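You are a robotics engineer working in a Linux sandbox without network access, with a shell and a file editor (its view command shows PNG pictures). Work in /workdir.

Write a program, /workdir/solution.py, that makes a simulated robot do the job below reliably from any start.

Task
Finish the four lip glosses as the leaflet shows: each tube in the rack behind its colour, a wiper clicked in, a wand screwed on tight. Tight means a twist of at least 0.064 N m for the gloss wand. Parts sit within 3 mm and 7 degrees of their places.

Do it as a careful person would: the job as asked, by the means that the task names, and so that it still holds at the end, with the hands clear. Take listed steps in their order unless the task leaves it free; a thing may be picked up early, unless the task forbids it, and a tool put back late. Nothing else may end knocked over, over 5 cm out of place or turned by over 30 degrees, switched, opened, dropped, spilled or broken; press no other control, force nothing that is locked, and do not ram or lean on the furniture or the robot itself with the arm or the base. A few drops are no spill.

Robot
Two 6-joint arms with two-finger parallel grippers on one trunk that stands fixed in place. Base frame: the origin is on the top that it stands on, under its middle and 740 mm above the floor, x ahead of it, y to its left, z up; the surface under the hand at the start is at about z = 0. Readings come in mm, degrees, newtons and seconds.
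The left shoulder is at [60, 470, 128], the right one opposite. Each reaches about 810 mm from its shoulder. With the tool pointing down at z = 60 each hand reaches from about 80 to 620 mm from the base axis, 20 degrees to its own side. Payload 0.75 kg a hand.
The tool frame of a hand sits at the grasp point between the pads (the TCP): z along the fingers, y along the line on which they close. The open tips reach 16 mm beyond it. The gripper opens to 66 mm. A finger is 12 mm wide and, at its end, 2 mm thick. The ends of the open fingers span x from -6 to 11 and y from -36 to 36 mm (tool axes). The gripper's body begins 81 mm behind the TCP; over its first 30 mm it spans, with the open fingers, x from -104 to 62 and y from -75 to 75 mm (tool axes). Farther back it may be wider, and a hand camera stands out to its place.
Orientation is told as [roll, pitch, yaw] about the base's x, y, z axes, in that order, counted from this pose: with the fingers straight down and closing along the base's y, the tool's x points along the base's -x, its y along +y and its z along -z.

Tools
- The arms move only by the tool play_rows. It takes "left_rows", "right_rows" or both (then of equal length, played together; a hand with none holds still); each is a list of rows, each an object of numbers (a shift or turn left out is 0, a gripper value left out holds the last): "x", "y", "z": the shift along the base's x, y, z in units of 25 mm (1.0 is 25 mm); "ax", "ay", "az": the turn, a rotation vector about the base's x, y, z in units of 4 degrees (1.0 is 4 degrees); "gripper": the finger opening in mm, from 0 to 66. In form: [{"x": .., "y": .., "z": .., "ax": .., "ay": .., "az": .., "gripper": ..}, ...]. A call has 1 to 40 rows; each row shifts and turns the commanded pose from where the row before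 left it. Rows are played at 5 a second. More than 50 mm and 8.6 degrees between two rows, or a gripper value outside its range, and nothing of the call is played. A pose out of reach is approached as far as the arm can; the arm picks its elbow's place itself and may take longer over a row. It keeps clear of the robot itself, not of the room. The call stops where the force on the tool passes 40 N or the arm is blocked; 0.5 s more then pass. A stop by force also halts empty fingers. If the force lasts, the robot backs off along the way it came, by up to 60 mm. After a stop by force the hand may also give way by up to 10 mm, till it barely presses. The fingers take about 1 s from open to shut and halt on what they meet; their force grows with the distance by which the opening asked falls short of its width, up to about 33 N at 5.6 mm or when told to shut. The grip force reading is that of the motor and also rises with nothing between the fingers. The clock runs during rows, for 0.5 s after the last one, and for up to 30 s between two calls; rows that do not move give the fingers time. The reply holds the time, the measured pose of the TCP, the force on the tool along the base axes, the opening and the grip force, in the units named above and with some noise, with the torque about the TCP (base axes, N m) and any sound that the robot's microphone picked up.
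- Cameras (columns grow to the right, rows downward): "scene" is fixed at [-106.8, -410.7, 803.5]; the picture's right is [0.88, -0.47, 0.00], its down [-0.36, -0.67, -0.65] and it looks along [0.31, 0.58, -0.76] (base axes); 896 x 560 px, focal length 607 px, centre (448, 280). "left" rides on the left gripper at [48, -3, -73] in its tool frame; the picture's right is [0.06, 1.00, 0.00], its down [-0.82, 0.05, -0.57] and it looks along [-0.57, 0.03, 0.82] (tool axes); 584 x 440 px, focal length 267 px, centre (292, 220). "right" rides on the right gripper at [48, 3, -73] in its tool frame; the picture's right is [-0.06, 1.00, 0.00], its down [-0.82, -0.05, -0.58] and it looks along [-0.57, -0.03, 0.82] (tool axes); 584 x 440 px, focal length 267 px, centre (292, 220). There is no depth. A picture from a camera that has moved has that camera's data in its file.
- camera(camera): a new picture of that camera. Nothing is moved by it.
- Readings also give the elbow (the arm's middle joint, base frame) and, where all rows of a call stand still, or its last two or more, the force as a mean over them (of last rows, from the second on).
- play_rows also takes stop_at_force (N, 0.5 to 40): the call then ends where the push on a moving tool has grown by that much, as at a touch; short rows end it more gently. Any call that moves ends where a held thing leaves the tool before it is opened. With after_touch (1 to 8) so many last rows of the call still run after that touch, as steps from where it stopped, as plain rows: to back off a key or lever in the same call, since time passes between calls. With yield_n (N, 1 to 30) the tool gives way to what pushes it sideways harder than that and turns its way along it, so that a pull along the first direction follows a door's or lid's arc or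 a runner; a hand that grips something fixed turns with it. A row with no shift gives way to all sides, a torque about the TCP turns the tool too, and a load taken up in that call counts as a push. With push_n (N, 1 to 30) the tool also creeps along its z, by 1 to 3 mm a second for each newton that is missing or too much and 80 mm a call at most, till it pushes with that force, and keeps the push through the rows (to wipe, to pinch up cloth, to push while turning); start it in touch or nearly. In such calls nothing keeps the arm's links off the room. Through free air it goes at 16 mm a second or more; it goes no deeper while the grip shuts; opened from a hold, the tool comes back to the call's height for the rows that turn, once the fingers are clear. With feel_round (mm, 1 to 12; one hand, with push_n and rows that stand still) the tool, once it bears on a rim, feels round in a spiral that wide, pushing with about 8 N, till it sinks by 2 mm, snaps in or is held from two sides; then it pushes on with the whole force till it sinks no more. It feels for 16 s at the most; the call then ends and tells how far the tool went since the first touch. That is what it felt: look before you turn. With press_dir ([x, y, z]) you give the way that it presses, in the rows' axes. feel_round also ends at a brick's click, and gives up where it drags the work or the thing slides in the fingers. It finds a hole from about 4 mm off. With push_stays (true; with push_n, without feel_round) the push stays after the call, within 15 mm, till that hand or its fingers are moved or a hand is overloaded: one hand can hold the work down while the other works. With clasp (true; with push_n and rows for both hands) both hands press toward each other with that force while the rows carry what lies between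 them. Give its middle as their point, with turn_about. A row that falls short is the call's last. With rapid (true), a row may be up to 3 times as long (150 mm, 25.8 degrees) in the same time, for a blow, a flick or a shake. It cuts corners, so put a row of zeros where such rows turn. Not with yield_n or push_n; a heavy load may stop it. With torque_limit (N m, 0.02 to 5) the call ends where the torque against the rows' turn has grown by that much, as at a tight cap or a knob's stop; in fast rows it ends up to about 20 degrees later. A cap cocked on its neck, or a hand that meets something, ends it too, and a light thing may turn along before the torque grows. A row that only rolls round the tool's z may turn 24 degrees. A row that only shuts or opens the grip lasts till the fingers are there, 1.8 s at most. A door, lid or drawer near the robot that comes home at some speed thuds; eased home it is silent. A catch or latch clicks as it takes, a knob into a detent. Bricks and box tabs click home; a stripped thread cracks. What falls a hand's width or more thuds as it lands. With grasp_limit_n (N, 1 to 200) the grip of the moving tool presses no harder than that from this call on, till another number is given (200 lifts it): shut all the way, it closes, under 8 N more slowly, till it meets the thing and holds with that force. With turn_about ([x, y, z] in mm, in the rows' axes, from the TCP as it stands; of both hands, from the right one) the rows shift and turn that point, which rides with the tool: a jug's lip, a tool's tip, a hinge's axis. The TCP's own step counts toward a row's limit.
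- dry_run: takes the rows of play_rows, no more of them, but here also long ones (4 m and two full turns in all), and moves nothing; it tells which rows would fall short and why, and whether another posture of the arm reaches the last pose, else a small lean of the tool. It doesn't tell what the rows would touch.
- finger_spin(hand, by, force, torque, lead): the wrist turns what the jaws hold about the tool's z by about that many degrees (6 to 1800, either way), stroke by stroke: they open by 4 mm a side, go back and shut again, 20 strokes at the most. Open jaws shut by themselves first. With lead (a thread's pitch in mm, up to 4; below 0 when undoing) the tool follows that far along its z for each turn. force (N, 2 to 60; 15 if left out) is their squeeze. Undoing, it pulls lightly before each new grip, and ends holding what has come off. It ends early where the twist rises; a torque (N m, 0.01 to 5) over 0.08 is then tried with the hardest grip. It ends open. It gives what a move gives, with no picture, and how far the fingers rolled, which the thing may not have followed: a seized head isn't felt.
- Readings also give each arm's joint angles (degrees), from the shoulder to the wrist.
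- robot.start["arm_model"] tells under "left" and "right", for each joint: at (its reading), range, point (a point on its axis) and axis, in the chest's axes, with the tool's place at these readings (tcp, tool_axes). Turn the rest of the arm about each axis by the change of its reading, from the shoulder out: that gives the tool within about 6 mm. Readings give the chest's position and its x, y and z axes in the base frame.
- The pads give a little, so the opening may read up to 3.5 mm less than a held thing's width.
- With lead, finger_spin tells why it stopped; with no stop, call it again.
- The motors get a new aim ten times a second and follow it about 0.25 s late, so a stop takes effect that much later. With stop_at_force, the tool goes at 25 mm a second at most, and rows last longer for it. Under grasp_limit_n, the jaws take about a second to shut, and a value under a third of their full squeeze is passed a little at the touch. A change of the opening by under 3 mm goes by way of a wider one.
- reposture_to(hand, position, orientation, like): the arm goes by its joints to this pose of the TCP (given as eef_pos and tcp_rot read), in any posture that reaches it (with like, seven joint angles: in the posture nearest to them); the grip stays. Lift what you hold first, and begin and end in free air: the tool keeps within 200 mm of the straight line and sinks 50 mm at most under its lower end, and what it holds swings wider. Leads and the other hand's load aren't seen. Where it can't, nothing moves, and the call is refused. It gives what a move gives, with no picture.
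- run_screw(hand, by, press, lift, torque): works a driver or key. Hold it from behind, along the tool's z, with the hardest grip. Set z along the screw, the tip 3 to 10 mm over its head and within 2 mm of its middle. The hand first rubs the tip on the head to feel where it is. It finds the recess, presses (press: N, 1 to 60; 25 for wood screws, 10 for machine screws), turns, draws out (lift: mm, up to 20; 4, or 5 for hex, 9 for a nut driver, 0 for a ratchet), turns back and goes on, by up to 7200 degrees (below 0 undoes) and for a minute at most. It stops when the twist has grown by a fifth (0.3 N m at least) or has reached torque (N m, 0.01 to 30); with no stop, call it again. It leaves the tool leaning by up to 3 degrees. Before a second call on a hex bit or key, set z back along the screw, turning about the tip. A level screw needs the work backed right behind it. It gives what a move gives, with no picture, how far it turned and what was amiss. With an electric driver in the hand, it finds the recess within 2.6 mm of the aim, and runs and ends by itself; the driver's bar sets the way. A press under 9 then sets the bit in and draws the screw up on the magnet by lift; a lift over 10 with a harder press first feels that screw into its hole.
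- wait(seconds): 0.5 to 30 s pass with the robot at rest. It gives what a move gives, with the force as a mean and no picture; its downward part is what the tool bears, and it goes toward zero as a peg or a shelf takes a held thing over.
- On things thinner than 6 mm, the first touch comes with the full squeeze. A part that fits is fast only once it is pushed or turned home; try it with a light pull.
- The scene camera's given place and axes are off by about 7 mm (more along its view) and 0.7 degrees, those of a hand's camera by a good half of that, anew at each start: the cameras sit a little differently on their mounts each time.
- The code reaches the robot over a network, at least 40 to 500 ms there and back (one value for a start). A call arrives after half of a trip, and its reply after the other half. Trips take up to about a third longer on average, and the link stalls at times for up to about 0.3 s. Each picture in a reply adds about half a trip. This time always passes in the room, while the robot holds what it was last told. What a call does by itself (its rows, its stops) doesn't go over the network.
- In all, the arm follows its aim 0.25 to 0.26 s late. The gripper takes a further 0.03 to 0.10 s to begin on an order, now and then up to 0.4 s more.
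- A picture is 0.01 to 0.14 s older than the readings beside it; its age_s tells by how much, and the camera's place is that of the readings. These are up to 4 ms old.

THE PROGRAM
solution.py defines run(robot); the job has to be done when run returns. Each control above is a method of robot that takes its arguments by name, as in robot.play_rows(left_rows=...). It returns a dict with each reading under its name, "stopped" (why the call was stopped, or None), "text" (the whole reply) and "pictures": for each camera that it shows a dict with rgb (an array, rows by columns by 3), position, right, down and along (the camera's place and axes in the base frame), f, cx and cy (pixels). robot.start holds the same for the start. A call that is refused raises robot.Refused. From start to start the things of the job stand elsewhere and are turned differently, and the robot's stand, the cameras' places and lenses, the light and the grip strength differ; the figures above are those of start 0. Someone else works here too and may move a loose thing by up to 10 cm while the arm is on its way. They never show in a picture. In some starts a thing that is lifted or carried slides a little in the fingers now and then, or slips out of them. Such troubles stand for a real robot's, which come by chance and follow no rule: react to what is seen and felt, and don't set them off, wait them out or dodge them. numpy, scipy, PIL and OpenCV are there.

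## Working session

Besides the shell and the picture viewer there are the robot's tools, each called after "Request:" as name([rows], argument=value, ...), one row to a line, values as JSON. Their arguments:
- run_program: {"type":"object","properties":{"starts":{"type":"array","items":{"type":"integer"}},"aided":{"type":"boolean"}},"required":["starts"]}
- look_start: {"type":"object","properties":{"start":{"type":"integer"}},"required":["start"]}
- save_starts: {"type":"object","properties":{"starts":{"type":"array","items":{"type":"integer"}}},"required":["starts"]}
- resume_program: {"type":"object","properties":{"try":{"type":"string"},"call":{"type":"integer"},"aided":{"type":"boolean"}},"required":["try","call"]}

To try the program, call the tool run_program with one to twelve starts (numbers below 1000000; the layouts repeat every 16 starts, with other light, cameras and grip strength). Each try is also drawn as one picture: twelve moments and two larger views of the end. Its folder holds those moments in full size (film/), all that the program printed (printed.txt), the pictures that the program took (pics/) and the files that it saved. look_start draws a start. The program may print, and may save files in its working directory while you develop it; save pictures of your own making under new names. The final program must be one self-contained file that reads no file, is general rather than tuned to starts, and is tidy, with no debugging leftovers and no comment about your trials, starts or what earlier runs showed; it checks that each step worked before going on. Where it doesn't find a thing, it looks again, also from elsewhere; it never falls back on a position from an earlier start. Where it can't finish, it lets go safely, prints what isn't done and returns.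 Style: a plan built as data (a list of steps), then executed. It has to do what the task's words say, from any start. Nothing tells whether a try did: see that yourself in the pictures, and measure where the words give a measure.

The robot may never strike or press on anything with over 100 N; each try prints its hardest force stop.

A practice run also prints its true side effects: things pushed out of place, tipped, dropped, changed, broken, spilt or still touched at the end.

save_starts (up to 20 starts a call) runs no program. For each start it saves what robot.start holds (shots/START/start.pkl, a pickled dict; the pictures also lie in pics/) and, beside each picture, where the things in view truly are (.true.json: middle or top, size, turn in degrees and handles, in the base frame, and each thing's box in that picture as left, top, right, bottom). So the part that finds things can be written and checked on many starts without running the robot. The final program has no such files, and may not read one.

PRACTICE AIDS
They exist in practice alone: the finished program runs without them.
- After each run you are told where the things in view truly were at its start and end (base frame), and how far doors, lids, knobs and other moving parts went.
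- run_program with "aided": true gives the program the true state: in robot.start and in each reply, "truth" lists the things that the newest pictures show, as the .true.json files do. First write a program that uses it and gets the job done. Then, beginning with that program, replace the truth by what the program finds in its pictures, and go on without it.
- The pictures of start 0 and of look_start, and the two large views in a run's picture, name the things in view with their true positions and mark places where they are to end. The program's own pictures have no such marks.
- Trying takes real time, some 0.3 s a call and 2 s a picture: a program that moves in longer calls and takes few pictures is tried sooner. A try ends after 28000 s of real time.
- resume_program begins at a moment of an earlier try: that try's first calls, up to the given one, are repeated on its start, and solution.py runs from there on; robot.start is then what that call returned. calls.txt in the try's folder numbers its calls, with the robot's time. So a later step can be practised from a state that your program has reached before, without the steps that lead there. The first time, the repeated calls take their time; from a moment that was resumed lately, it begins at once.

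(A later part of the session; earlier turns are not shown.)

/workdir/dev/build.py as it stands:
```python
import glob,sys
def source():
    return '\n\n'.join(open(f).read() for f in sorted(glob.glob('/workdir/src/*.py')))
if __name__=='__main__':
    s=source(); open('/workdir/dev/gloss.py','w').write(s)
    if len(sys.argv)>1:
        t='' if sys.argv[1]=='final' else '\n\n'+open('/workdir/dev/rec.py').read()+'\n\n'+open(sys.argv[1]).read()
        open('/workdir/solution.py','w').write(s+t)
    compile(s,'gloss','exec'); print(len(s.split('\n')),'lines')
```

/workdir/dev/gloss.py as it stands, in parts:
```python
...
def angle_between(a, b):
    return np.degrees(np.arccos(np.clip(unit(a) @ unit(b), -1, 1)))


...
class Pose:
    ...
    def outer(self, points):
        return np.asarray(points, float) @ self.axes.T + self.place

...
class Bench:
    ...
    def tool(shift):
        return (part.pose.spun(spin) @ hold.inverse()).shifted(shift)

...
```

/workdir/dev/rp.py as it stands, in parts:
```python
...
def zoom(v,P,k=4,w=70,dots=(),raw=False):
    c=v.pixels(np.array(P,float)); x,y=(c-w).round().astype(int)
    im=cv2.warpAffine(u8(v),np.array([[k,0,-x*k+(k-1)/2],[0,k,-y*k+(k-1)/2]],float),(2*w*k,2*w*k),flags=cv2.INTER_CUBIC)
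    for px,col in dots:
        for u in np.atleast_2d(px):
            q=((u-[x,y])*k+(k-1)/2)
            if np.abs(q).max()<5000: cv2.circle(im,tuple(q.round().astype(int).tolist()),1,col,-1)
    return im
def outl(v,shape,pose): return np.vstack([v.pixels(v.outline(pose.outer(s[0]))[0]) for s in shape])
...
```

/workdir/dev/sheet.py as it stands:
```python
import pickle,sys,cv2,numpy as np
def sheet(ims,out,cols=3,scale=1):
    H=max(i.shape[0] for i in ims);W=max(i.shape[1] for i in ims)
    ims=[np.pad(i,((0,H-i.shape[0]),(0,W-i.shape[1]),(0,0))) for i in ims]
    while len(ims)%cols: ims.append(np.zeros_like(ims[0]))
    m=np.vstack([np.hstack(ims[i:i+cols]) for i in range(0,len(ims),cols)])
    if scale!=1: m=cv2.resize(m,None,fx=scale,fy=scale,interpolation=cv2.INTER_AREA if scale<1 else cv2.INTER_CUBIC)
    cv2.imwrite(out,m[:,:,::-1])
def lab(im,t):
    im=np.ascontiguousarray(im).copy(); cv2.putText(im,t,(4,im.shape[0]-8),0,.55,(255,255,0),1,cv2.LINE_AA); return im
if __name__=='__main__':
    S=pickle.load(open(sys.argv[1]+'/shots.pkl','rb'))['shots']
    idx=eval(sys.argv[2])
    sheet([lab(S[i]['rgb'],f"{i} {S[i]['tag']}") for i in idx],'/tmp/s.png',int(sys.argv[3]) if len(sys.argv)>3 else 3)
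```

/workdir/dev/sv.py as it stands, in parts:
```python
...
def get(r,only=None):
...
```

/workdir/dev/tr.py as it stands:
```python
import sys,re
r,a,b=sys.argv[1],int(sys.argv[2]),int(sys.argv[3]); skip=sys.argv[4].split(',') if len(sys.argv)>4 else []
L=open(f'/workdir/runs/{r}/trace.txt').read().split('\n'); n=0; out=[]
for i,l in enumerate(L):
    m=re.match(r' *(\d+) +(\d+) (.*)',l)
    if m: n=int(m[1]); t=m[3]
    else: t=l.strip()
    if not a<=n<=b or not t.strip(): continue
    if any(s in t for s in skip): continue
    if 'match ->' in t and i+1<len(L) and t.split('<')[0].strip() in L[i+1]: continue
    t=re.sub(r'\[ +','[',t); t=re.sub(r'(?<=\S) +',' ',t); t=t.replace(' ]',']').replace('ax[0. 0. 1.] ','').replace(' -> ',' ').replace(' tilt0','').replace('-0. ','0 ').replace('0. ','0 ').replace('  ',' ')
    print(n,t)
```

View /tmp/s.png

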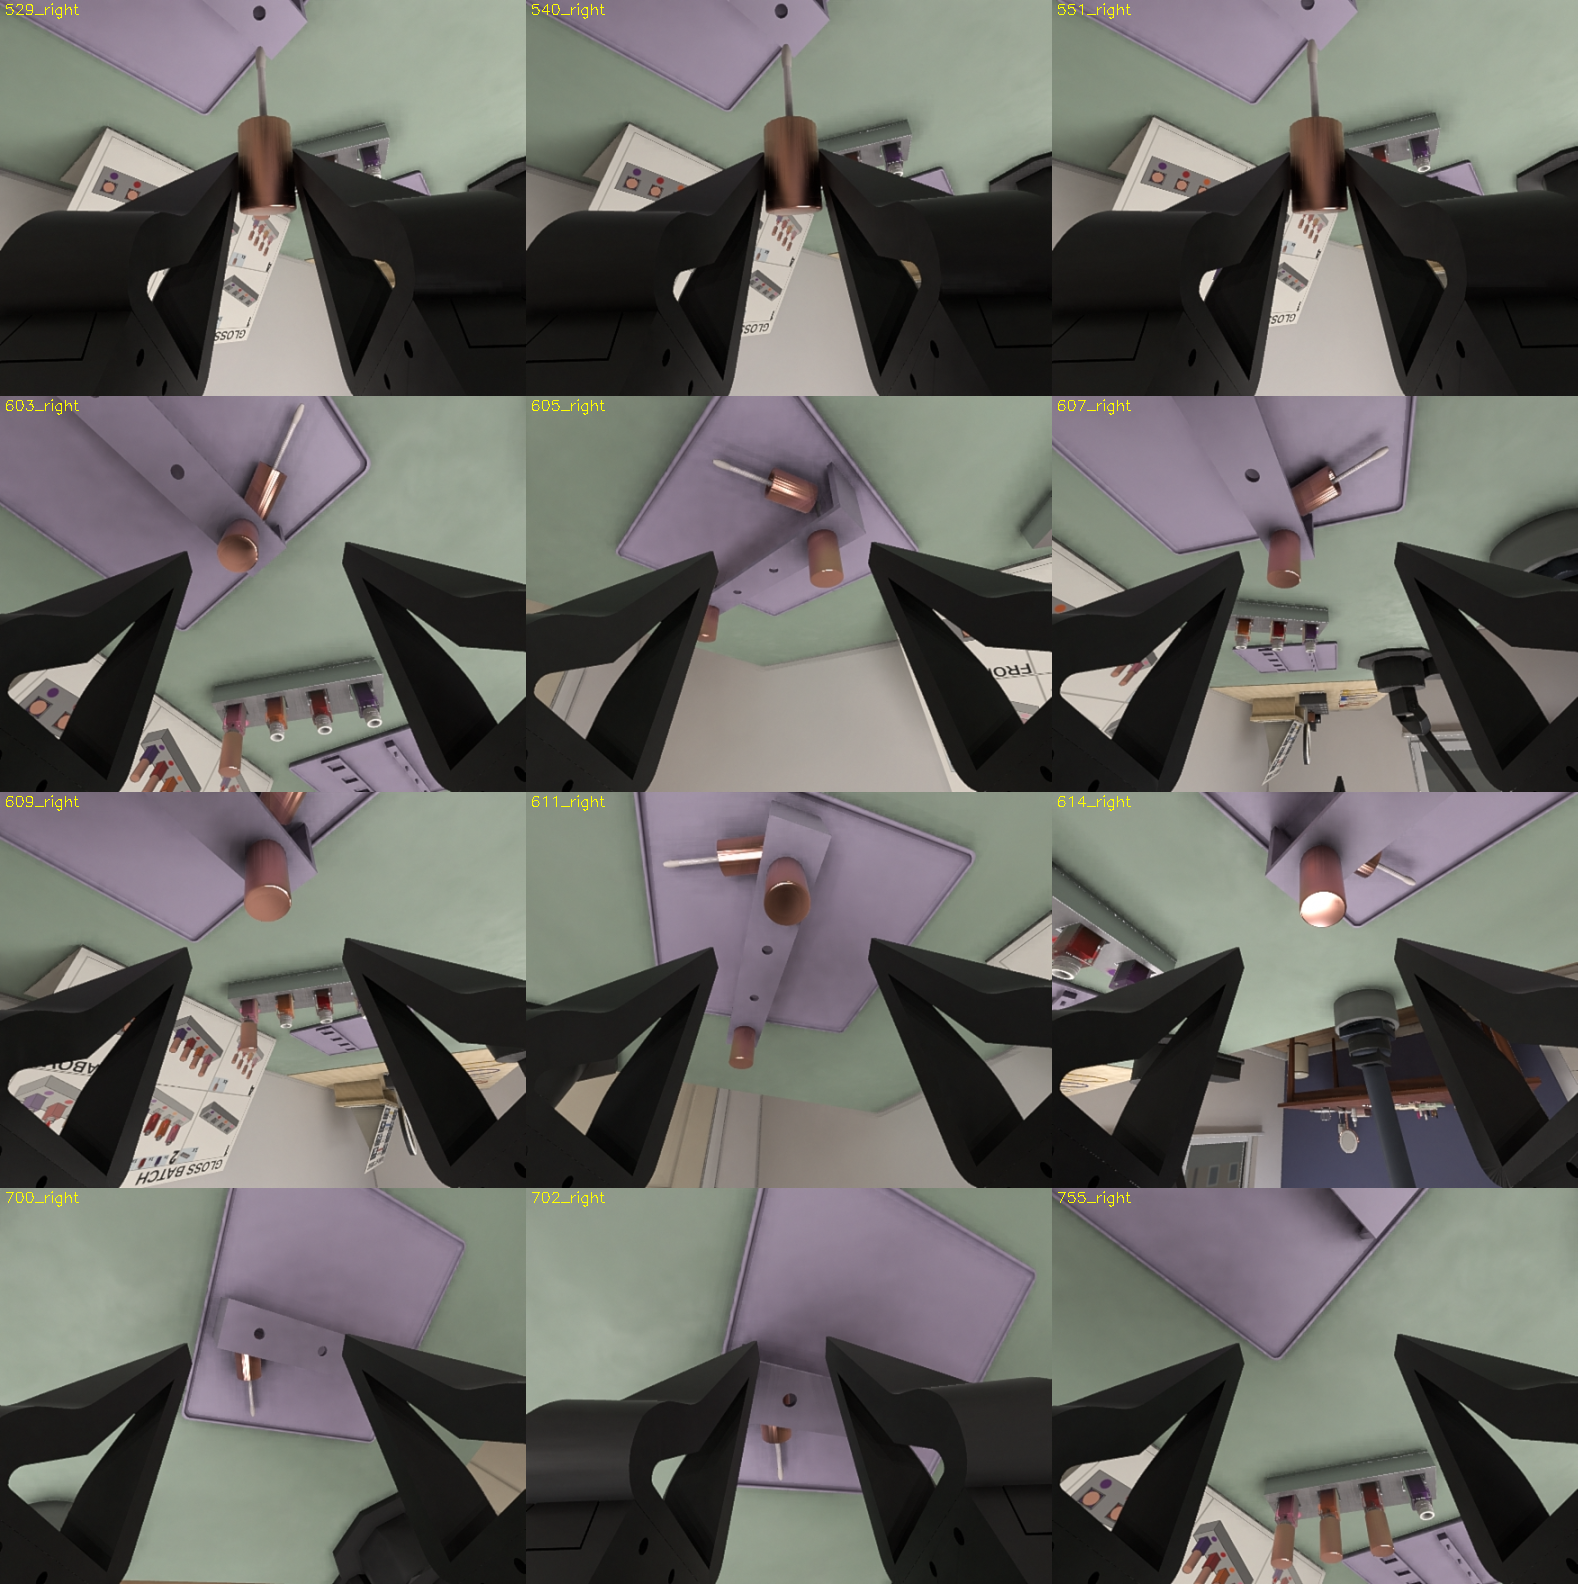

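```bash
cd /workdir/dev; export OMP_NUM_THREADS=1; cp ../solution.py /workdir/dev/solution_022_final.py; python build.py trace.py; cat t67.py; echo ------; cat t69.py
```

```text
1972 lines
from rp import *
import time
class R: start=pickle.load(open('/workdir/shots/0/start.pkl','rb'))
def bench(rack=(268,-23,149)):
    B=Bench(R); B.order=list(COLOURS)
    for K,(x,y,a) in ((RACK,rack),(TUBE_TRAY,(292,326,-99)),(WAND_TRAY,(297,-245,-89))): B.fixtures[K]=Thing(K,Pose([x,y,0],about_z(a)))
    B.fixtures[LEAFLET]=Thing(LEAFLET,Pose([470,0,0]))
    for c in COLOURS: B.mounted[TUBE,c]=B.seat(TUBE,c)
    B.bare=box(np.arange(60,440,40),np.arange(-200,200,40),(0,))
    return B
def lean(g): return np.degrees(np.arctan2(-g.hold.axis[0],-g.hold.axis[2]))
def show(g): return 'none' if g.part is None else '%.1f %s lean %.0f y%.1f'%(g.cost,g.arm.name[0],lean(g),g.hold.axis[1])
if __name__=='__main__':
  B=bench(); rack=B.fixtures[RACK].pose; holds=seat_holds(B,B.seat(WIPER,'purple'))
  for loc in ((52,9),(52,-15),(26,-18)):
    cases=[('up',Pose([*loc,39])),('down',Pose([*loc,27],FINGERS_DOWN))]
    for az in (0,45,90,270):
        ax=about_z(az)@turn([0,70,0]); cases.append((az,Pose(np.r_[loc,33]+5*ax[:,2],ax)))
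    out=[]
    for name,p in cases:
        w=Thing(WIPER,rack@p); w.stray=True; B.loose=[w]
        out.append(f'{name}: {show(best_grasp(B,[w],holds))} / {show(best_grasp(B,[w],any_holds(B,WIPER)))}')
    print(loc,*out,sep='\n   ')
------
from t67 import *
B=bench(); arm=B.arms[0]; S=B.solids()
for lean_ in (120,135,150,-120,-135,-150):
  for depth in (1.5,7):
    h=hold_of(WIPER,lean_,depth); out=[]
    c=best_spin(arm,Thing(WIPER,Pose([200,150,0],FINGERS_DOWN)),h,[0*UP],21,S)[0]
    for tilt,z in ((76,8),(90,8),(90,10),(105,9)):
        out.append(min(spin_at(arm,Thing(WIPER,Pose([200,150,z],ax)),h,S)[0] for ax in tilted_axes(tilt)))
    print(lean_,depth,'pick %.1f'%c,np.round(out,1))
```

Request:
run_program(starts=[100,116], aided=true)

```text
start 100: the program ran to its end; ended at 1251 s after 646 calls; force stops 0; side effects: none; picture: runs/024_start100/film.png
truly, at the start (base frame, mm): filling rack middle [353.0, 129.0, 14.0], turned 161.0 degrees; pink gloss tube middle [392.0, 387.0, 35.0], turned -89.0 degrees; orange gloss tube middle [390.0, 495.0, 35.0], turned -89.0 degrees; red gloss tube middle [393.0, 333.0, 35.0], turned -89.0 degrees; purple gloss tube middle [391.0, 441.0, 35.0], turned -89.0 degrees; white wiper middle [290.0, 493.0, 21.0], turned 91.0 degrees; gloss wand middle [294.0, -84.0, 17.0], turned 121.0 degrees; white wiper middle [291.0, 439.0, 21.0], turned 91.0 degrees; gloss wand middle [286.0, -142.0, 52.0], turned 100.0 degrees; white wiper middle [292.0, 385.0, 21.0], turned 91.0 degrees; gloss wand middle [295.0, -195.0, 52.0], turned 100.0 degrees; white wiper middle [293.0, 331.0, 21.0], turned 91.0 degrees; gloss wand middle [305.0, -249.0, 52.0], turned 100.0 degrees; wand tray middle [311.0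, -165.0, 28.0], turned -80.0 degrees; tube tray middle [346.0, 413.0, 11.0], turned -89.0 degrees; gloss leaflet middle [612.0, 118.0, 133.0], turned -89.0 degrees
truly, at the end (base frame, mm): filling rack middle [353.0, 129.0, 14.0], turned 161.0 degrees; pink gloss tube middle [424.0, 95.0, 35.0], turned -112.0 degrees; orange gloss tube middle [375.0, 112.0, 35.0], turned 159.0 degrees; red gloss tube middle [325.0, 129.0, 35.0], turned -111.0 degrees; purple gloss tube middle [276.0, 145.0, 35.0], turned -111.0 degrees; gloss wand middle [424.0, 95.0, 52.0], turned -7.0 degrees; gloss wand middle [375.0, 112.0, 52.0], turned 114.0 degrees; gloss wand middle [325.0, 129.0, 52.0], turned -171.0 degrees; gloss wand middle [276.0, 145.0, 52.0], turned -155.0 degrees; tube tray middle [344.0, 414.0, 11.0], turned -89.0 degrees; wand tray middle [311.0, -165.0, 28.0], turned -80.0 degrees
All four glosses are finished.
real 1651 cpu 41 robot 1251 calls 646

start 116: the program ran to its end; ended at 1833 s after 958 calls; force stops 0; side effects: none; picture: runs/024_start116/film.png
truly, at the start (base frame, mm): filling rack middle [353.0, 129.0, 14.0], turned 161.0 degrees; pink gloss tube middle [392.0, 387.0, 35.0], turned -89.0 degrees; orange gloss tube middle [390.0, 495.0, 35.0], turned -89.0 degrees; red gloss tube middle [393.0, 333.0, 35.0], turned -89.0 degrees; purple gloss tube middle [391.0, 441.0, 35.0], turned -89.0 degrees; white wiper middle [290.0, 493.0, 21.0], turned 91.0 degrees; gloss wand middle [294.0, -84.0, 17.0], turned 121.0 degrees; white wiper middle [291.0, 439.0, 21.0], turned 91.0 degrees; gloss wand middle [286.0, -142.0, 52.0], turned 100.0 degrees; white wiper middle [292.0, 385.0, 21.0], turned 91.0 degrees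; gloss wand middle [295.0, -195.0, 52.0], turned 100.0 degrees; gloss wand middle [305.0, -249.0, 52.0], turned 100.0 degrees; wand tray middle [310.0, -165.0, 28.0], turned -80.0 degrees; tube tray middle [346.0, 413.0, 11.0], turned -89.0 degrees; gloss leaflet middle [612.0, 117.0, 133.0], turned -89.0 degrees
truly, at the end (base frame, mm): filling rack middle [353.0, 128.0, 14.0], turned 161.0 degrees; pink gloss tube middle [424.0, 95.0, 35.0], turned -111.0 degrees; orange gloss tube middle [375.0, 112.0, 35.0], turned 159.0 degrees; red gloss tube middle [325.0, 128.0, 35.0], turned -111.0 degrees; purple gloss tube middle [276.0, 145.0, 35.0], turned -111.0 degrees; gloss wand middle [424.0, 95.0, 52.0], turned -2.0 degrees; gloss wand middle [375.0, 112.0, 52.0], turned 174.0 degrees; gloss wand middle [325.0, 128.0, 52.0], turned -125.0 degrees; gloss wand middle [276.0, 145.0, 52.0], turned -155.0 degrees; tube tray middle [345.0, 414.0, 11.0], turned -89.0 degrees; wand tray middle [311.0, -165.0, 28.0], turned -80.0 degrees
orange, set a wiper in the neck: the left arm was stopped: stopped in row 3 (left hand): the held thing left the tool; the commanded pose is now the measured one
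red, set a wand in the tube: the red pocket is out of this grasp's reach
All four glosses are finished.
real 2366 cpu 75 robot 1833 calls 958
```

```bash
cd /workdir/dev; ls -la ../runs/024_start1*/; grep -n "mount wand" ../runs/024_start100/trace.txt; python tr.py 024_start100 380 520 'settle,grip,see_rack' | cut -c1-200 | head -120
```

```text
../runs/024_start100/:
total 39068
drwxr-xr-x  4 agent agent     4096 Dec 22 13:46 .
drwxr-xr-x 84 agent agent     4096 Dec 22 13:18 ..
-rw-r--r--  1 agent agent    13832 Jan  1  1970 calls.txt
drwxr-xr-x  2 agent agent     4096 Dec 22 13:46 film
-rw-r--r--  1 agent agent  1336750 Jan  1  1970 film.png
drwxr-xr-x  2 agent agent    12288 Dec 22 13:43 pics
-rw-r--r--  1 agent agent       69 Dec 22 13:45 printed.txt
-rw-r--r--  1 agent agent 38453612 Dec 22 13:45 rec.pkl
-rw-r--r--  1 agent agent   102007 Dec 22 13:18 solution.py
-rw-r--r--  1 agent agent    54531 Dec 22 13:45 trace.txt

../runs/024_start116/:
total 61720
drwxr-xr-x  4 agent agent     4096 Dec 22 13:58 .
drwxr-xr-x 84 agent agent     4096 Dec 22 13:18 ..
-rw-r--r--  1 agent agent    20817 Jan  1  1970 calls.txt
drwxr-xr-x  2 agent agent     4096 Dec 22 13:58 film
-rw-r--r--  1 agent agent  1359573 Jan  1  1970 film.png
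drwxr-xr-x  2 agent agent    12288 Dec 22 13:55 pics
-rw-r--r--  1 agent agent      304 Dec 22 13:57 printed.txt
-rw-r--r--  1 agent agent 61622004 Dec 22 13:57 rec.pkl
-rw-r--r--  1 agent agent   102007 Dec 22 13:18 solution.py
-rw-r--r--  1 agent agent    55922 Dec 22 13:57 trace.txt
391  let_in False off [-0.1 0.1 50.9]
394    match view393 <wand [402.8 143.7 170.5] ax[0 0.04 1.] err[-1.2 4. 0.5] tilt2> 0.75
394   check_load P[-9.9 0.2 -2.][-0.74 0.01 -0.68]
394   match view393 <wiper [422.5 99. 68.1] ax[0 0 1.] err[-1.5 4. 0.1]> 0.90
394  see_seat P[422.5 99. 96.][0 0 1.]
403  let_in True off [-0.1 -1. 0.6]
405  release <wand [422.4 98.2 96.6] err[-1.6 2.1 0.6]>
407  match view406 <wand [422.3 100.1 96.8] err[-1.7 4.1 0.8]> 0.87
407 mount wand orange
407  choose_grasp cost 8.5 left <wand [287.4 -140.1 90.2] err[1.4 1.9 -0.8]> lean 30 spin 15 n1 open 34
407  take cost 8.5 left <wand [287.4 -140.1 90.2] err[1.4 1.9 -0.8]> lean 30 spin 15 n1 open 34
409   match view408 <wand [286.8 -139. 91.8] err[0.8 3. 0.8]> 0.76
411   match view410 <wand [286.5 -138.4 92.4] err[0.5 3.6 1.4]> 0.82
419  find_seat left orange
421    match view420 <wand [247.9 184.3 186.7] ax[-0.01 0 1.] err[-1.6 3.2 1.7] tilt1> 0.82
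421   check_load P[-6.3 0.1 -5.5][-0.48 0 -0.88]
423    match view422 <wand [370.4 113.9 170.4] err[-1.7 4.8 0.4] tilt1> 0.82
423   check_load P[-6.3 0 -5.4][-0.48 0 -0.88]
423   match view422 <wiper [373. 116. 67.9] ax[0 0 1.] err[-1. 4. -0.1]> 0.93
423  see_seat P[373. 116. 95.6][0 0 1.]
432  let_in True off [-0.3 0.7 0.7]
434  release <wand [372.5 116.9 96.3] ax[-0.01 0.01 1.] err[-1.2 3.5 0.4]>
436  match view435 <wand [372.6 117. 96.8] err[-1.4 4. 0.8]> 0.77
436 mount wand red
436  choose_grasp cost 9.0 right <wand [296.9 -193.5 90.1] err[1.9 1.5 -0.9]> lean 40 spin 45 n1 open 34
436  take cost 9.0 right <wand [296.9 -193.5 90.1] err[1.9 1.5 -0.9]> lean 40 spin 45 n1 open 34
439   match view438 <wand [296. -192.3 92.1] err[1. 2.7 1.1]> 0.81
441   match view440 <wand [295.8 -192.2 92.3] err[0.8 2.8 1.3]> 0.83
448  find_seat right red
450    match view449 <wand [216.8 135.5 195.4] ax[-0.1 -0.16 0.98] err[-2.3 0.7 6.] tilt6> 0.61
450   check_load P[-7.1 0 -8.8][-0.62 0 -0.79]
452    match view451 <wand [308. 110.4 165.3] ax[-0.14 -0.19 0.97] err[-1.7 2. 4.5] tilt3> 0.64
452   check_load P[-7.2 0.2 -8.4][-0.62 0.01 -0.79]
452   match view451 <wiper [323.5 132. 68.3] err[-2.5 3. 0.3]> 0.89
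452  see_seat P[323.5 132. 96.][0 0 1.]
459  let_in False off [0.2 0.2 49.5]
462    match view461 <wand [331.2 106.4 164.] ax[0.02 0.02 1.] err[-1.5 2.5 1.] tilt3> 0.77
462   check_load P[-8.3 0.3 -4.3][-0.62 0.01 -0.78]
462   match view461 <wiper [323.4 131.7 68.1] err[-1.6 2.7 0.1]> 0.92
462  see_seat P[323.4 131.7 95.7][0 0 1.]
473  let_in True off [0.5 1.2 1.9]
475  release <wand [323.8 132.7 97.5] ax[0 0 1.] err[-1.1 3.9 1.5]>
477  match view476 <wand [322.6 130.8 97.6] err[-2.4 1.8 1.6]> 0.85
477 mount wand purple
477  choose_grasp cost 9.2 right <wand [306.6 -246.8 89.6] err[1.6 2.2 -1.4]> lean 40 spin 30 n1 open 34
477  take cost 9.2 right <wand [306.6 -246.8 89.6] err[1.6 2.2 -1.4]> lean 40 spin 30 n1 open 34
479   match view478 <wand [305.9 -245.5 91.5] err[0.9 3.5 0.5]> 0.78
481   match view480 <wand [305.6 -245.1 91.9] err[0.6 3.9 0.9]> 0.82
486  find_seat right purple
488    match view487 <wand [229.8 78.3 184.7] ax[0.13 0.2 0.97] err[-0.2 2.5 -2.2] tilt6> 0.59
488   check_load P[-8.1 0 -3.9][-0.63 0 -0.78]
490    match view489 <wand [257.4 124.2 172.5] ax[-0.13 -0.19 0.97] err[-2.6 1.7 4.6] tilt2> 0.61
490   check_load P[-8. 0.3 -3.9][-0.63 0.01 -0.78]
490   match view489 <wiper [274.7 148.7 67.4] ax[0 0 1.] err[-1.3 3.7 -0.6]> 0.87
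490  see_seat P[274.7 148.7 95.2][0 0 1.]
505  let_in True off [0.9 1.4 3.]
507  release <wand [275.4 149.9 98.3] ax[0 -0.01 1.] err[0.4 5.3 2.3]>
509  match view508 <wand [272.8 147.2 97.8] err[-2.2 2.2 1.8]> 0.84
509 tighten wand pink
509  free_rolls [2.81 left -140 140]
509  free_rolls [inf right -140 -140]
512  match view511 <wand [422.5 100.3 96.1] err[-1.5 4.3 0.1]> 0.74
```

```bash
cd /workdir/dev; grep -n "mount \|RAISED\|STOP" ../runs/024_start116/trace.txt | cut -c1-220
```

```text
70:  57    149 mount  tube pink
93:  84    194 mount  tube orange
130: 137    275 mount  tube red
152: 168    318 mount  tube purple
175: 193    356 mount  wiper pink
211: 248    433   call -> left STOP None f[-1.4, 0.8, 8.5] heard snap
212: 249    435 mount  wiper orange
238: 278    479       call -> left STOP stopped in row 3 (left hand): the held thing left the tool; the comman f[2.6, -1.8, 0.8] heard None
239: 278    479     settle RAISED Trouble('the left arm was stopped: stopped in row 3 (left hand): the held thing left the tool; the commanded pose is now the measured one')
240: 278    479   let_in RAISED Trouble('the left arm was stopped: stopped in row 3 (left hand): the held thing left the tool; the commanded pose is now the measured one')
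245: 281    483 mount RAISED Trouble('the left arm was stopped: stopped in row 3 (left hand): the held thing left the tool; the commanded pose is now the measured one')
268: 329    597 mount  wiper orange
273: 336    611   call -> left STOP None f[1.5, -2.4, 2.8] heard snap
274: 337    613 mount  wiper red
301: 373    666   call -> left STOP None f[3.9, -4.3, 8.2] heard snap
302: 374    668 mount  wiper purple
321: 397    707     call -> left STOP None f[2.8, -3.3, 7.6] heard snap
326: 401    711 mount  wand pink
371: 481    868 mount  wand orange
393: 520    926 mount  wand red
406: 537    957   see_seat RAISED Trouble("the red pocket is out of this grasp's reach")
467: 670   1142 mount RAISED Trouble("the red pocket is out of this grasp's reach")
531: 717   1257 mount  wand red
572: 791   1399 mount  wand purple
618: 863   1558   call -> left STOP stopped in row 15 (left hand): the torque grew by the amount asked; th f[1.4, -2.0, 1.2] heard None
619: 864   1559   call -> left STOP stopped in row 3 (left hand): the torque grew by the amount asked; the f[1.8, -0.9, 1.2] heard None
635: 896   1646   call -> left STOP stopped in row 15 (left hand): the torque grew by the amount asked; th f[1.0, -1.6, 0.8] heard None
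636: 897   1647   call -> left STOP stopped in row 3 (left hand): the torque grew by the amount asked; the f[2.1, -1.5, 1.0] heard None
652: 927   1742   call -> left STOP stopped in row 15 (left hand): the torque grew by the amount asked; th f[2.9, -2.7, 0.9] heard None
653: 928   1743   call -> left STOP stopped in row 4 (left hand): the torque grew by the amount asked; the f[3.0, -4.1, 0.2] heard None
669: 954   1825   call -> left STOP stopped in row 15 (left hand): the torque grew by the amount asked; th f[-0.1, 0.5, -0.3] heard None
670: 955   1826   call -> left STOP stopped in row 3 (left hand): the torque grew by the amount asked; the f[-0.1, 1.3, 0.0] heard None
```

```bash
cd /workdir/dev; python tr.py 024_start116 249 337 'grip,see_rack' | cut -c1-190 | head -80; echo ....; python tr.py 024_start116 520 672 'grip,see_rack,settle' | cut -c1-190 | head -70
```

```text
249 mount wiper orange
249  choose_grasp cost 3.2 left <wiper [286.9 388.5 26.1] err[-4.1 2.5 -0.9]> lean -0 spin 0 n1 open 26
249  take cost 3.2 left <wiper [286.9 388.5 26.1] err[-4.1 2.5 -0.9]> lean -0 spin 0 n1 open 26
251   match view250 <wiper [286.6 389.4 26.1] err[-4.4 3.4 -0.9]> 0.98
253   match view252 <wiper [286.7 389.3 26.6] err[-4.3 3.3 -0.4]> 0.95
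253   settle [1. 1. -0.9 0 -0.3 0.]
255   settle [0.5 0 -0.5 -0.2 0.4 0.]
257  find_seat left orange
259    match view258 <wiper [375.3 180.3 123.7] ax[0 0.01 1.] err[-2.7 4.2 -0.3]> 0.82
259   check_load P[4.3 0.1 14.2][0.01 0 -1.]
261    match view260 <wiper [385.4 97.5 101.3] ax[0 0.01 1.] err[-1.5 4.4 -0.7]> 0.77
261   check_load P[4.1 0.1 14.7][0.01 0 -1.]
261   match view260 <tube [372.5 115.6 63.5] ax[-0.01 0.01 1.] err[-2.3 3.2 -1.]> 0.67
261  see_seat P[372.5 115.6 67.7][0 0 1.]
267   settle [0.1 0.2 0.7 0.5 0.3 0.1]
269  let_in False off [-1. 1.5 5.6]
272    match view271 <wiper [387.6 98.4 102.7] ax[0.08 -0.09 0.99] err[-0.9 3.9 -1.3] tilt9> 0.79
272   check_load P[3.5 0.1 15.1][-0.11 0 -0.99]
272   match view271 <tube [372.6 115.7 63.1] ax[0 0.01 1.] err[-2.4 3.4 -1.4]> 0.70
272  see_seat P[372.6 115.7 67.3][0 0 1.]
278    call left STOP stopped in row 3 (left hand): the held thing left the tool; the comman f[2.6, -1.8, 0.8] heard None
278   settle RAISED Trouble('the left arm was stopped: stopped in row 3 (left hand): the held thing left the tool; the commanded pose is now the measured one')
278  let_in RAISED Trouble('the left arm was stopped: stopped in row 3 (left hand): the held thing left the tool; the commanded pose is now the measured one')
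278  let_go left
281   release <wiper [373.9 115.3 76.4] ax[0 0 1.] err[-1.1 3.3 7.4]>
281 mount RAISED Trouble('the left arm was stopped: stopped in row 3 (left hand): the held thing left the tool; the commanded pose is now the measured one')
281 survey 0
314  match view282 <tube [381.7 501.9 64.] err[105.7 356.9 -0.5]> 0.08
314  examine wand [312.1 -70 16.3]
321   match_stray [<wand [327. -60.8 16.5] ax[0.85 0.53 0.01] err[-0.1 2.7 -0.8] tilt90> 0.75]
321  examine 3 views, last loose <wand [327. -60.8 16.5] ax[0.85 0.53 0.01] err[-0.1 2.7 -0.8] tilt90>
321  examine wiper [373.9 115.3 68.4]
329   match_stray [<wiper [372.5 115.9 68.3] ax[0.01 0 1.] err[-2.6 3.9 -0.7]> 0.90]
329  examine 3 views, last loose <wiper [372.5 115.9 68.3] err[-2.5 3.9 -0.7]>
329 survey 
329 <rack [350 132.4 0.] err[-3. 3.4 -0.5]>
329 <tube tray [339.7 418.1 0.] ax[0 0 1.] err[-5.3 4.1 2.5]>
329 <wand tray [310.5 -163. 0.] ax[0 0 1.] err[0.5 2. -14.5]>
329 <leaflet [512. 123. 0.] err[-100 6. -119.5]>
329 <wiper [284.5 443.6 26.] err[-5.5 3.6 -1.]>
329 <wiper [283.2 497.7 25.8] err[-5.8 3.7 -1.2]>
329 <wand [306.6 -246.7 89.8] err[1.6 2.3 -1.2]>
329 <wand [296.8 -193.6 90.] err[1.8 1.4 -1.]>
329 <wand [287. -140.2 90.2] err[1. 1.8 -0.8]>
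329 <wand [327. -60.8 16.5] ax[0.85 0.53 0.01] err[-0.1 2.7 -0.8] tilt90> stray
329 <wiper [372.5 115.9 68.3] err[-2.5 3.9 -0.7]> stray
329 [0.25 0.42 -0.21 -3.17 1.51 0.06 0.1 0.05 0 -1.85 -3.1 0.67 0.66 0.51 -0.15 -0.07]
329 [1.83 0.74 -0.55 -3.77 -0.83 2.11 -0.04 0.21 0 1.85 -3.67 0.52 5.07 0.17 0.54 0.18]
329 mount wiper orange
329 click wiper orange
331  match view330 <wiper [372.6 115.9 68.5] err[-2.4 3.9 -0.5]> 0.94
335  settle [-0.2 0.1 0.7 0.1 0.1 0.4]
336  call left STOP None f[1.5, -2.4, 2.8] heard snap
337 mount wiper red
337  choose_grasp cost 3.2 left <wiper [284.5 443.6 26.] err[-5.5 3.6 -1.]> lean -0 spin 0 n1 open 26
337  take cost 3.2 left <wiper [284.5 443.6 26.] err[-5.5 3.6 -1.]> lean -0 spin 0 n1 open 26
....
520  match view519 <wand [371.6 116. 97.3] err[-2.4 4. 1.3]> 0.88
520 mount wand red
520  choose_grasp cost 9.0 right <wand [296.8 -193.6 90.] err[1.8 1.4 -1.]> lean 40 spin 45 n1 open 34
520  take cost 9.0 right <wand [296.8 -193.6 90.] err[1.8 1.4 -1.]> lean 40 spin 45 n1 open 34
523   match view522 <wand [295.9 -191.6 92.] err[0.9 3.4 1.]> 0.86
525   match view524 <wand [295.6 -191.7 91.9] err[0.6 3.3 0.9]> 0.83
535  find_seat right red
537    match view536 <wand [223.1 136.3 192.2] ax[-0.08 -0.11 0.99] err[-0.7 2.7 2.6] tilt3> 0.70
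537   check_load P[-3.2 0.4 -5.][-0.45 0.01 -0.89]
537  see_seat RAISED Trouble("the red pocket is out of this grasp's reach")
537  let_go right
538   set_down right
540     match view539 <wand [273.9 -85.8 178.] ax[-0.04 -0.06 1.] err[2.5 4.5 -5.9] tilt11> 0.49
540    check_load P[-2.9 0.3 -5.][-0.44 0.01 -0.9]
548    let_in False off [-1. 0.6 41.6]
551     match view550 <wand [279.7 -84.5 185.2] ax[0.08 0.11 0.99] err[1.6 2.1 -5.4] tilt13> 0.50
551    check_load P[-3.2 0.3 -5.1][-0.46 0.01 -0.89]
556    let_in False off [-0.7 1.2 41.3]
559     match view558 <wand [276.2 -85.4 185.3] ax[-0.02 -0.02 1.] err[2.8 5.3 -4.7] tilt14> 0.53
559    check_load P[-4. 0.1 -4.][-0.49 0.01 -0.87]
565    let_in False off [0.6 1.1 41.]
568     match view567 <wand [275.4 -87.3 185.8] ax[-0.01 -0.02 1.] err[2.9 4.5 -4.1] tilt14> 0.55
568    check_load P[-4.4 0.2 -3.8][-0.5 0.01 -0.86]
582    let_in False off [-0.6 1.6 40.8]
585     match view584 <wand [277.5 -87. 188.3] ax[0 0 1.] err[3.5 5.2 -3.7] tilt15> 0.57
585    check_load P[-5.3 0 -2.8][-0.53 0.01 -0.85]
593    let_in False off [0.7 -0.6 40.4]
596     match view595 <wand [277.3 -83.9 185.6] ax[-0.01 -0.01 1.] err[3.8 6.6 -3.4] tilt13> 0.57
596    check_load P[-5.4 0.1 -2.9][-0.54 0.01 -0.84]
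607    let_in False off [1.2 1.1 42.9]
610     match view609 <wand [281.4 -78.5 182.3] ax[0.13 0.17 0.98] err[3.4 4.9 -3.8] tilt12> 0.63
610    check_load P[-4.2 0.2 -1.6][-0.52 0.01 -0.85]
619    let_in False off [0.4 0.6 40.4]
622     match view621 <wand [275.1 -86.1 186.3] ax[0 -0.01 1.] err[3.2 5.2 -3.7] tilt14> 0.58
622    check_load P[-4.6 0 -1.1][-0.54 0.01 -0.84]
629    let_in False off [-1.4 1.2 40.1]
632     match view631 <wand [278.8 -87.3 186.4] err[3.6 5.7 -3.6] tilt15> 0.60
632    check_load P[-5.1 -0.1 -0.6][-0.57 0.01 -0.82]
638    let_in False off [2. 1. 41.1]
641     match view640 <wand [280.1 -80 187.6] ax[0.15 0.2 0.97] err[2.3 3.2 -2.2] tilt15> 0.69
641    check_load P[-4.8 0.1 0.9][-0.59 0.01 -0.81]
655    let_in False off [4.5 7.4 36.2]
658     match view657 <wand [278.4 -85.9 192.8] ax[0.1 0.14 0.98] err[3.3 5.5 -0.6] tilt25> 0.69
658    check_load P[-6.1 0.1 -0.1][-0.66 0.01 -0.75]
668    let_in True off [-4.6 3.3 10.4]
670   release <wand [267.8 -85.4 101.4] ax[0 -0.01 1.] err[-97.2 4.2 45.4] tilt91>
670 mount RAISED Trouble("the red pocket is out of this grasp's reach")
670 survey 0
```

```bash
cd /workdir/dev; export OMP_NUM_THREADS=1; cat rp.py; grep -n "view536\|view539" ../runs/024_start116/trace.txt; cat > t70.py <<'EOF'
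from sv import *
r=sys.argv[1]; ids=[int(i) for i in sys.argv[2].split(',')]
V,D=get(r,set(ids)); ims=[]
for i in ids:
    v=V[i]; ms=[m for m in v.matches if m[0].name==sys.argv[3]][:2]
    for kind,pose,sc in ms:
        im=np.ascontiguousarray(zoom(v,pose.outer([0,0,-kind.length/2]),3,110,[(outl(v,kind.shape,pose),(0,255,255))]))
        cv2.putText(im,'%d %.2f lean %.0f'%(i,sc,angle_between(pose.axis,-v.tool.axis)),(4,14),0,.5,(255,255,0),1); ims.append(im)
while len(ims)%3: ims.append(0*ims[0])
cv2.imwrite('/tmp/s.png',np.vstack([np.hstack(ims[i:i+3]) for i in range(0,len(ims),3)])[...,::-1])
EOF
python t70.py 024_start116 536,539,577 wand || python t70.py 024_start116 536,539,584 wand
```

```text
import pickle,glob,sys
import gloss
from gloss import *
from sheet import sheet,lab
np.set_printoptions(precision=2,suppress=True,linewidth=190)
def path(r): return r if '/' in r else '/workdir/runs/'+r
def load(r): return pickle.load(open(path(r)+'/rec.pkl','rb'))
def decode(d):
    d=dict(d); d['pictures']={c:{**p,'rgb':cv2.imdecode(p['rgb'],1)} for c,p in d['pictures'].items()}; return d
class Fake:
    def __init__(s,D): s.start=D['start']; s.next=None
    def camera(s,camera): return s.next
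def views(r):
    D=load(r); F=Fake(D); A={h:Arm(F,h) for h in('left','right')}; V=[]; tags={n[0]:n[3] for n in D['notes'] if n[1]=='view'}
    for i,(name,k,d) in enumerate(D['log']):
        if name=='camera':
            F.next=decode(d); v=A[k['camera']].look(); v.tag=tags.get(i+1,''); v.truth=d.get('truth',[]); v.i=i; V.append(v)
        elif 'left_eef_pos' in d:
            for a in A.values(): a.read(d)
    return A,V,D
def u8(v): return np.clip(v.rgb*1.15,0,255).astype('u1')
def zoom(v,P,k=4,w=70,dots=(),raw=False):
    c=v.pixels(np.array(P,float)); x,y=(c-w).round().astype(int)
    im=cv2.warpAffine(u8(v),np.array([[k,0,-x*k+(k-1)/2],[0,k,-y*k+(k-1)/2]],float),(2*w*k,2*w*k),flags=cv2.INTER_CUBIC)
    for px,col in dots:
        for u in np.atleast_2d(px):
            q=((u-[x,y])*k+(k-1)/2)
            if np.abs(q).max()<5000: cv2.circle(im,tuple(q.round().astype(int).tolist()),1,col,-1)
    return im
def outl(v,shape,pose): return np.vstack([v.pixels(v.outline(pose.outer(s[0]))[0]) for s in shape])
def things(V,name):
    T=[]
    for v in V:
        for t in v.truth:
            if name in t['name'] and not any(norm(np.array(u['centre'])-t['centre'])<8 for u in T): T.append(t)
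    return T
def tpose(t): return Pose([t['centre'][0],t['centre'][1],0],about_z(t['yaw']))
402: 537    957       match -> view536 <wand  [223.7 136.2 196. ] ax[0.01 0.   1.  ] err[-3.6 -1.9  6. ] tilt3> 0.60
403: 537    957       match -> view536 <wand  [223.1 136.3 192.2] ax[-0.08 -0.11  0.99] err[-0.7  2.7  2.6] tilt3> 0.70
410: 540    963         match -> view539 <wand  [274.6 -84.9 184.4] ax[-0.   -0.01  1.  ] err[1.6 3.4 0.4] tilt11> 0.70
411: 540    963         match -> view539 <wand  [273.9 -85.8 178. ] ax[-0.04 -0.06  1.  ] err[ 2.5  4.5 -5.9] tilt11> 0.49Traceback (most recent call last):
  File "/workdir/dev/t70.py", line 5, in <module>
    v=V[i]; ms=[m for m in v.matches if m[0].name==sys.argv[3]][:2]
      ~^^^
KeyError: 577
```

View /tmp/s.png

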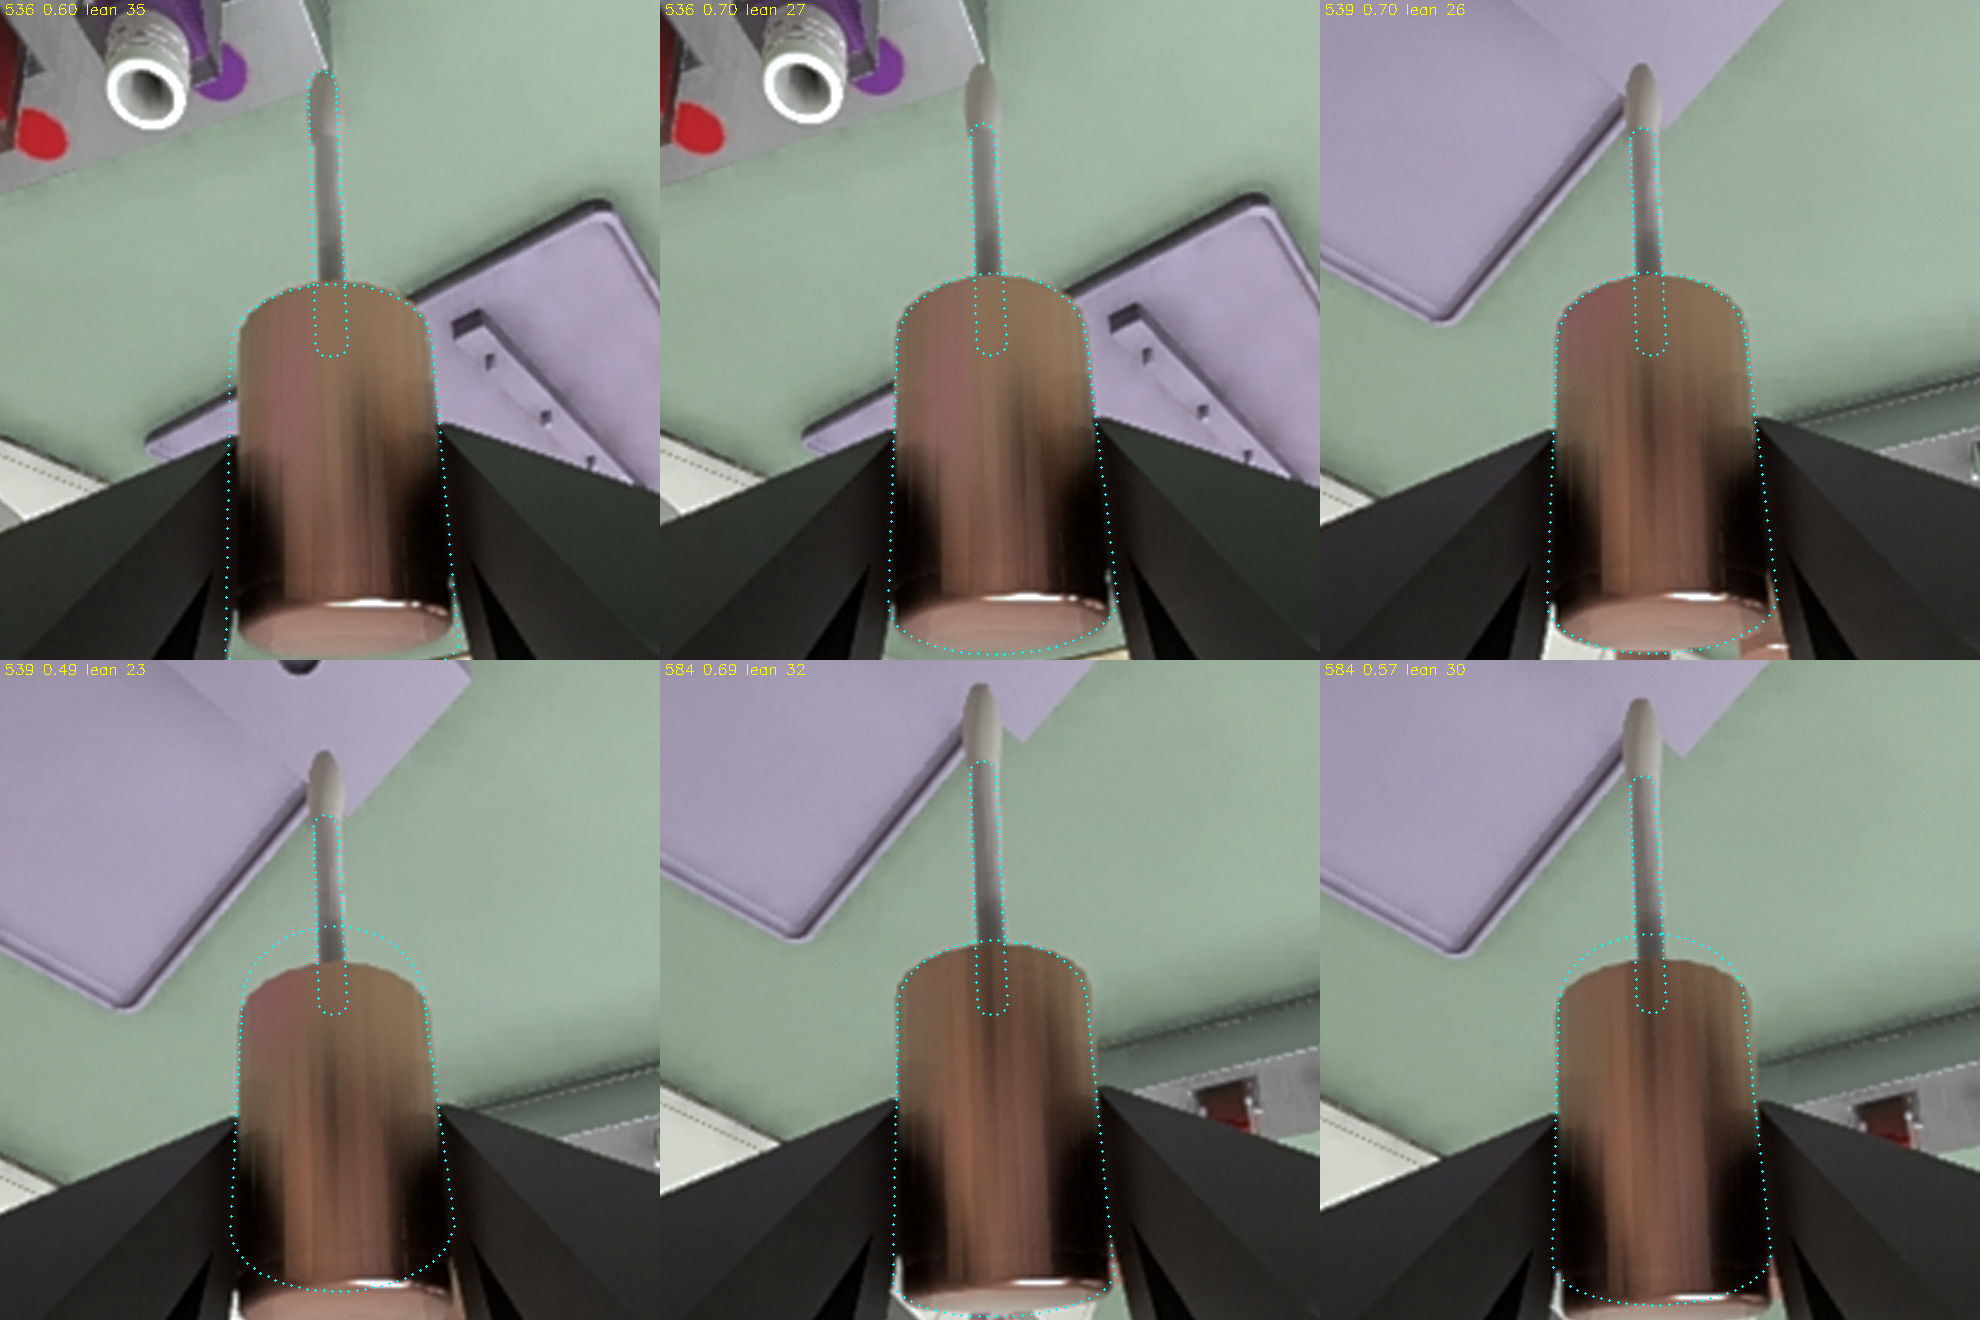

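```bash
cd /workdir/dev; export OMP_NUM_THREADS=1; ls -la ../runs/*/rec.pkl | awk '{print $5,$9}'; cat > t71.py <<'EOF'
from sv import *
V,D=get('024_start116',{536,539,584})
print([t for t in V[536].truth if 'wand' in t['name']])
ims=[]
for i in (536,539,584):
    v=V[i]; kind,pose,sc=v.matches[0]
    ims.append(zoom(v,pose.outer([0,0,-66]),8,36))
cv2.imwrite('/tmp/s.png',np.hstack(ims)[...,::-1])
EOF
python t71.py
```

```text
3557848 ../runs/006_start3/rec.pkl
3570037 ../runs/006_start7/rec.pkl
3823115 ../runs/007_start3/rec.pkl
3365151 ../runs/008_start3/rec.pkl
3472441 ../runs/009_start15/rec.pkl
3990432 ../runs/010_start3/rec.pkl
3640701 ../runs/011_start3/rec.pkl
3702479 ../runs/011_start8/rec.pkl
12577442 ../runs/012_start0/rec.pkl
14060793 ../runs/012_start1/rec.pkl
14011409 ../runs/012_start11/rec.pkl
13078150 ../runs/012_start12/rec.pkl
12420079 ../runs/012_start14/rec.pkl
11342391 ../runs/012_start2/rec.pkl
11467798 ../runs/012_start4/rec.pkl
13677762 ../runs/012_start7/rec.pkl
3740885 ../runs/013_start11/rec.pkl
3731911 ../runs/013_start14/rec.pkl
16617370 ../runs/014_start11/rec.pkl
4072793 ../runs/014_start14/rec.pkl
26332466 ../runs/016_start11/rec.pkl
22932311 ../runs/016_start27/rec.pkl
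17886915 ../runs/016_start43/rec.pkl
30045510 ../runs/017_start11/rec.pkl
28272019 ../runs/017_start27/rec.pkl
36803617 ../runs/020_start66/rec.pkl
39922270 ../runs/020_start67/rec.pkl
40240324 ../runs/020_start77/rec.pkl
38453612 ../runs/024_start100/rec.pkl
61622004 ../runs/024_start116/rec.pkl
[{'name': 'gloss wand', 'centre': [424.0, 95.0, 57.0], 'size': [23.0, 23.0, 78.0], 'yaw': 1.0, 'tilt': 0, 'foot_top_z': [18.0, 96.0]}, {'name': 'gloss wand', 'centre': [374.0, 112.0, 57.0], 'size': [23.0, 23.0, 78.0], 'yaw': 176.0, 'tilt': 0, 'foot_top_z': [18.0, 96.0]}, {'name': 'gloss wand', 'centre': [227.0, 138.0, 151.0], 'size': [23.0, 23.0, 78.0], 'yaw': -168.0, 'tilt': 3, 'foot_top_z': [111.0, 191.0]}, {'name': 'gloss wand', 'centre': [304.0, -248.0, 52.0], 'size': [23.0, 23.0, 78.0], 'yaw': 100.0, 'tilt': 0, 'foot_top_z': [13.0, 91.0]}, {'name': 'wand tray', 'centre': [310.0, -165.0, 28.0], 'size': [240.0, 240.0, 55.0], 'yaw': -80.0, 'tilt': 0, 'foot_top_z': [0.0, 55.0]}]
```

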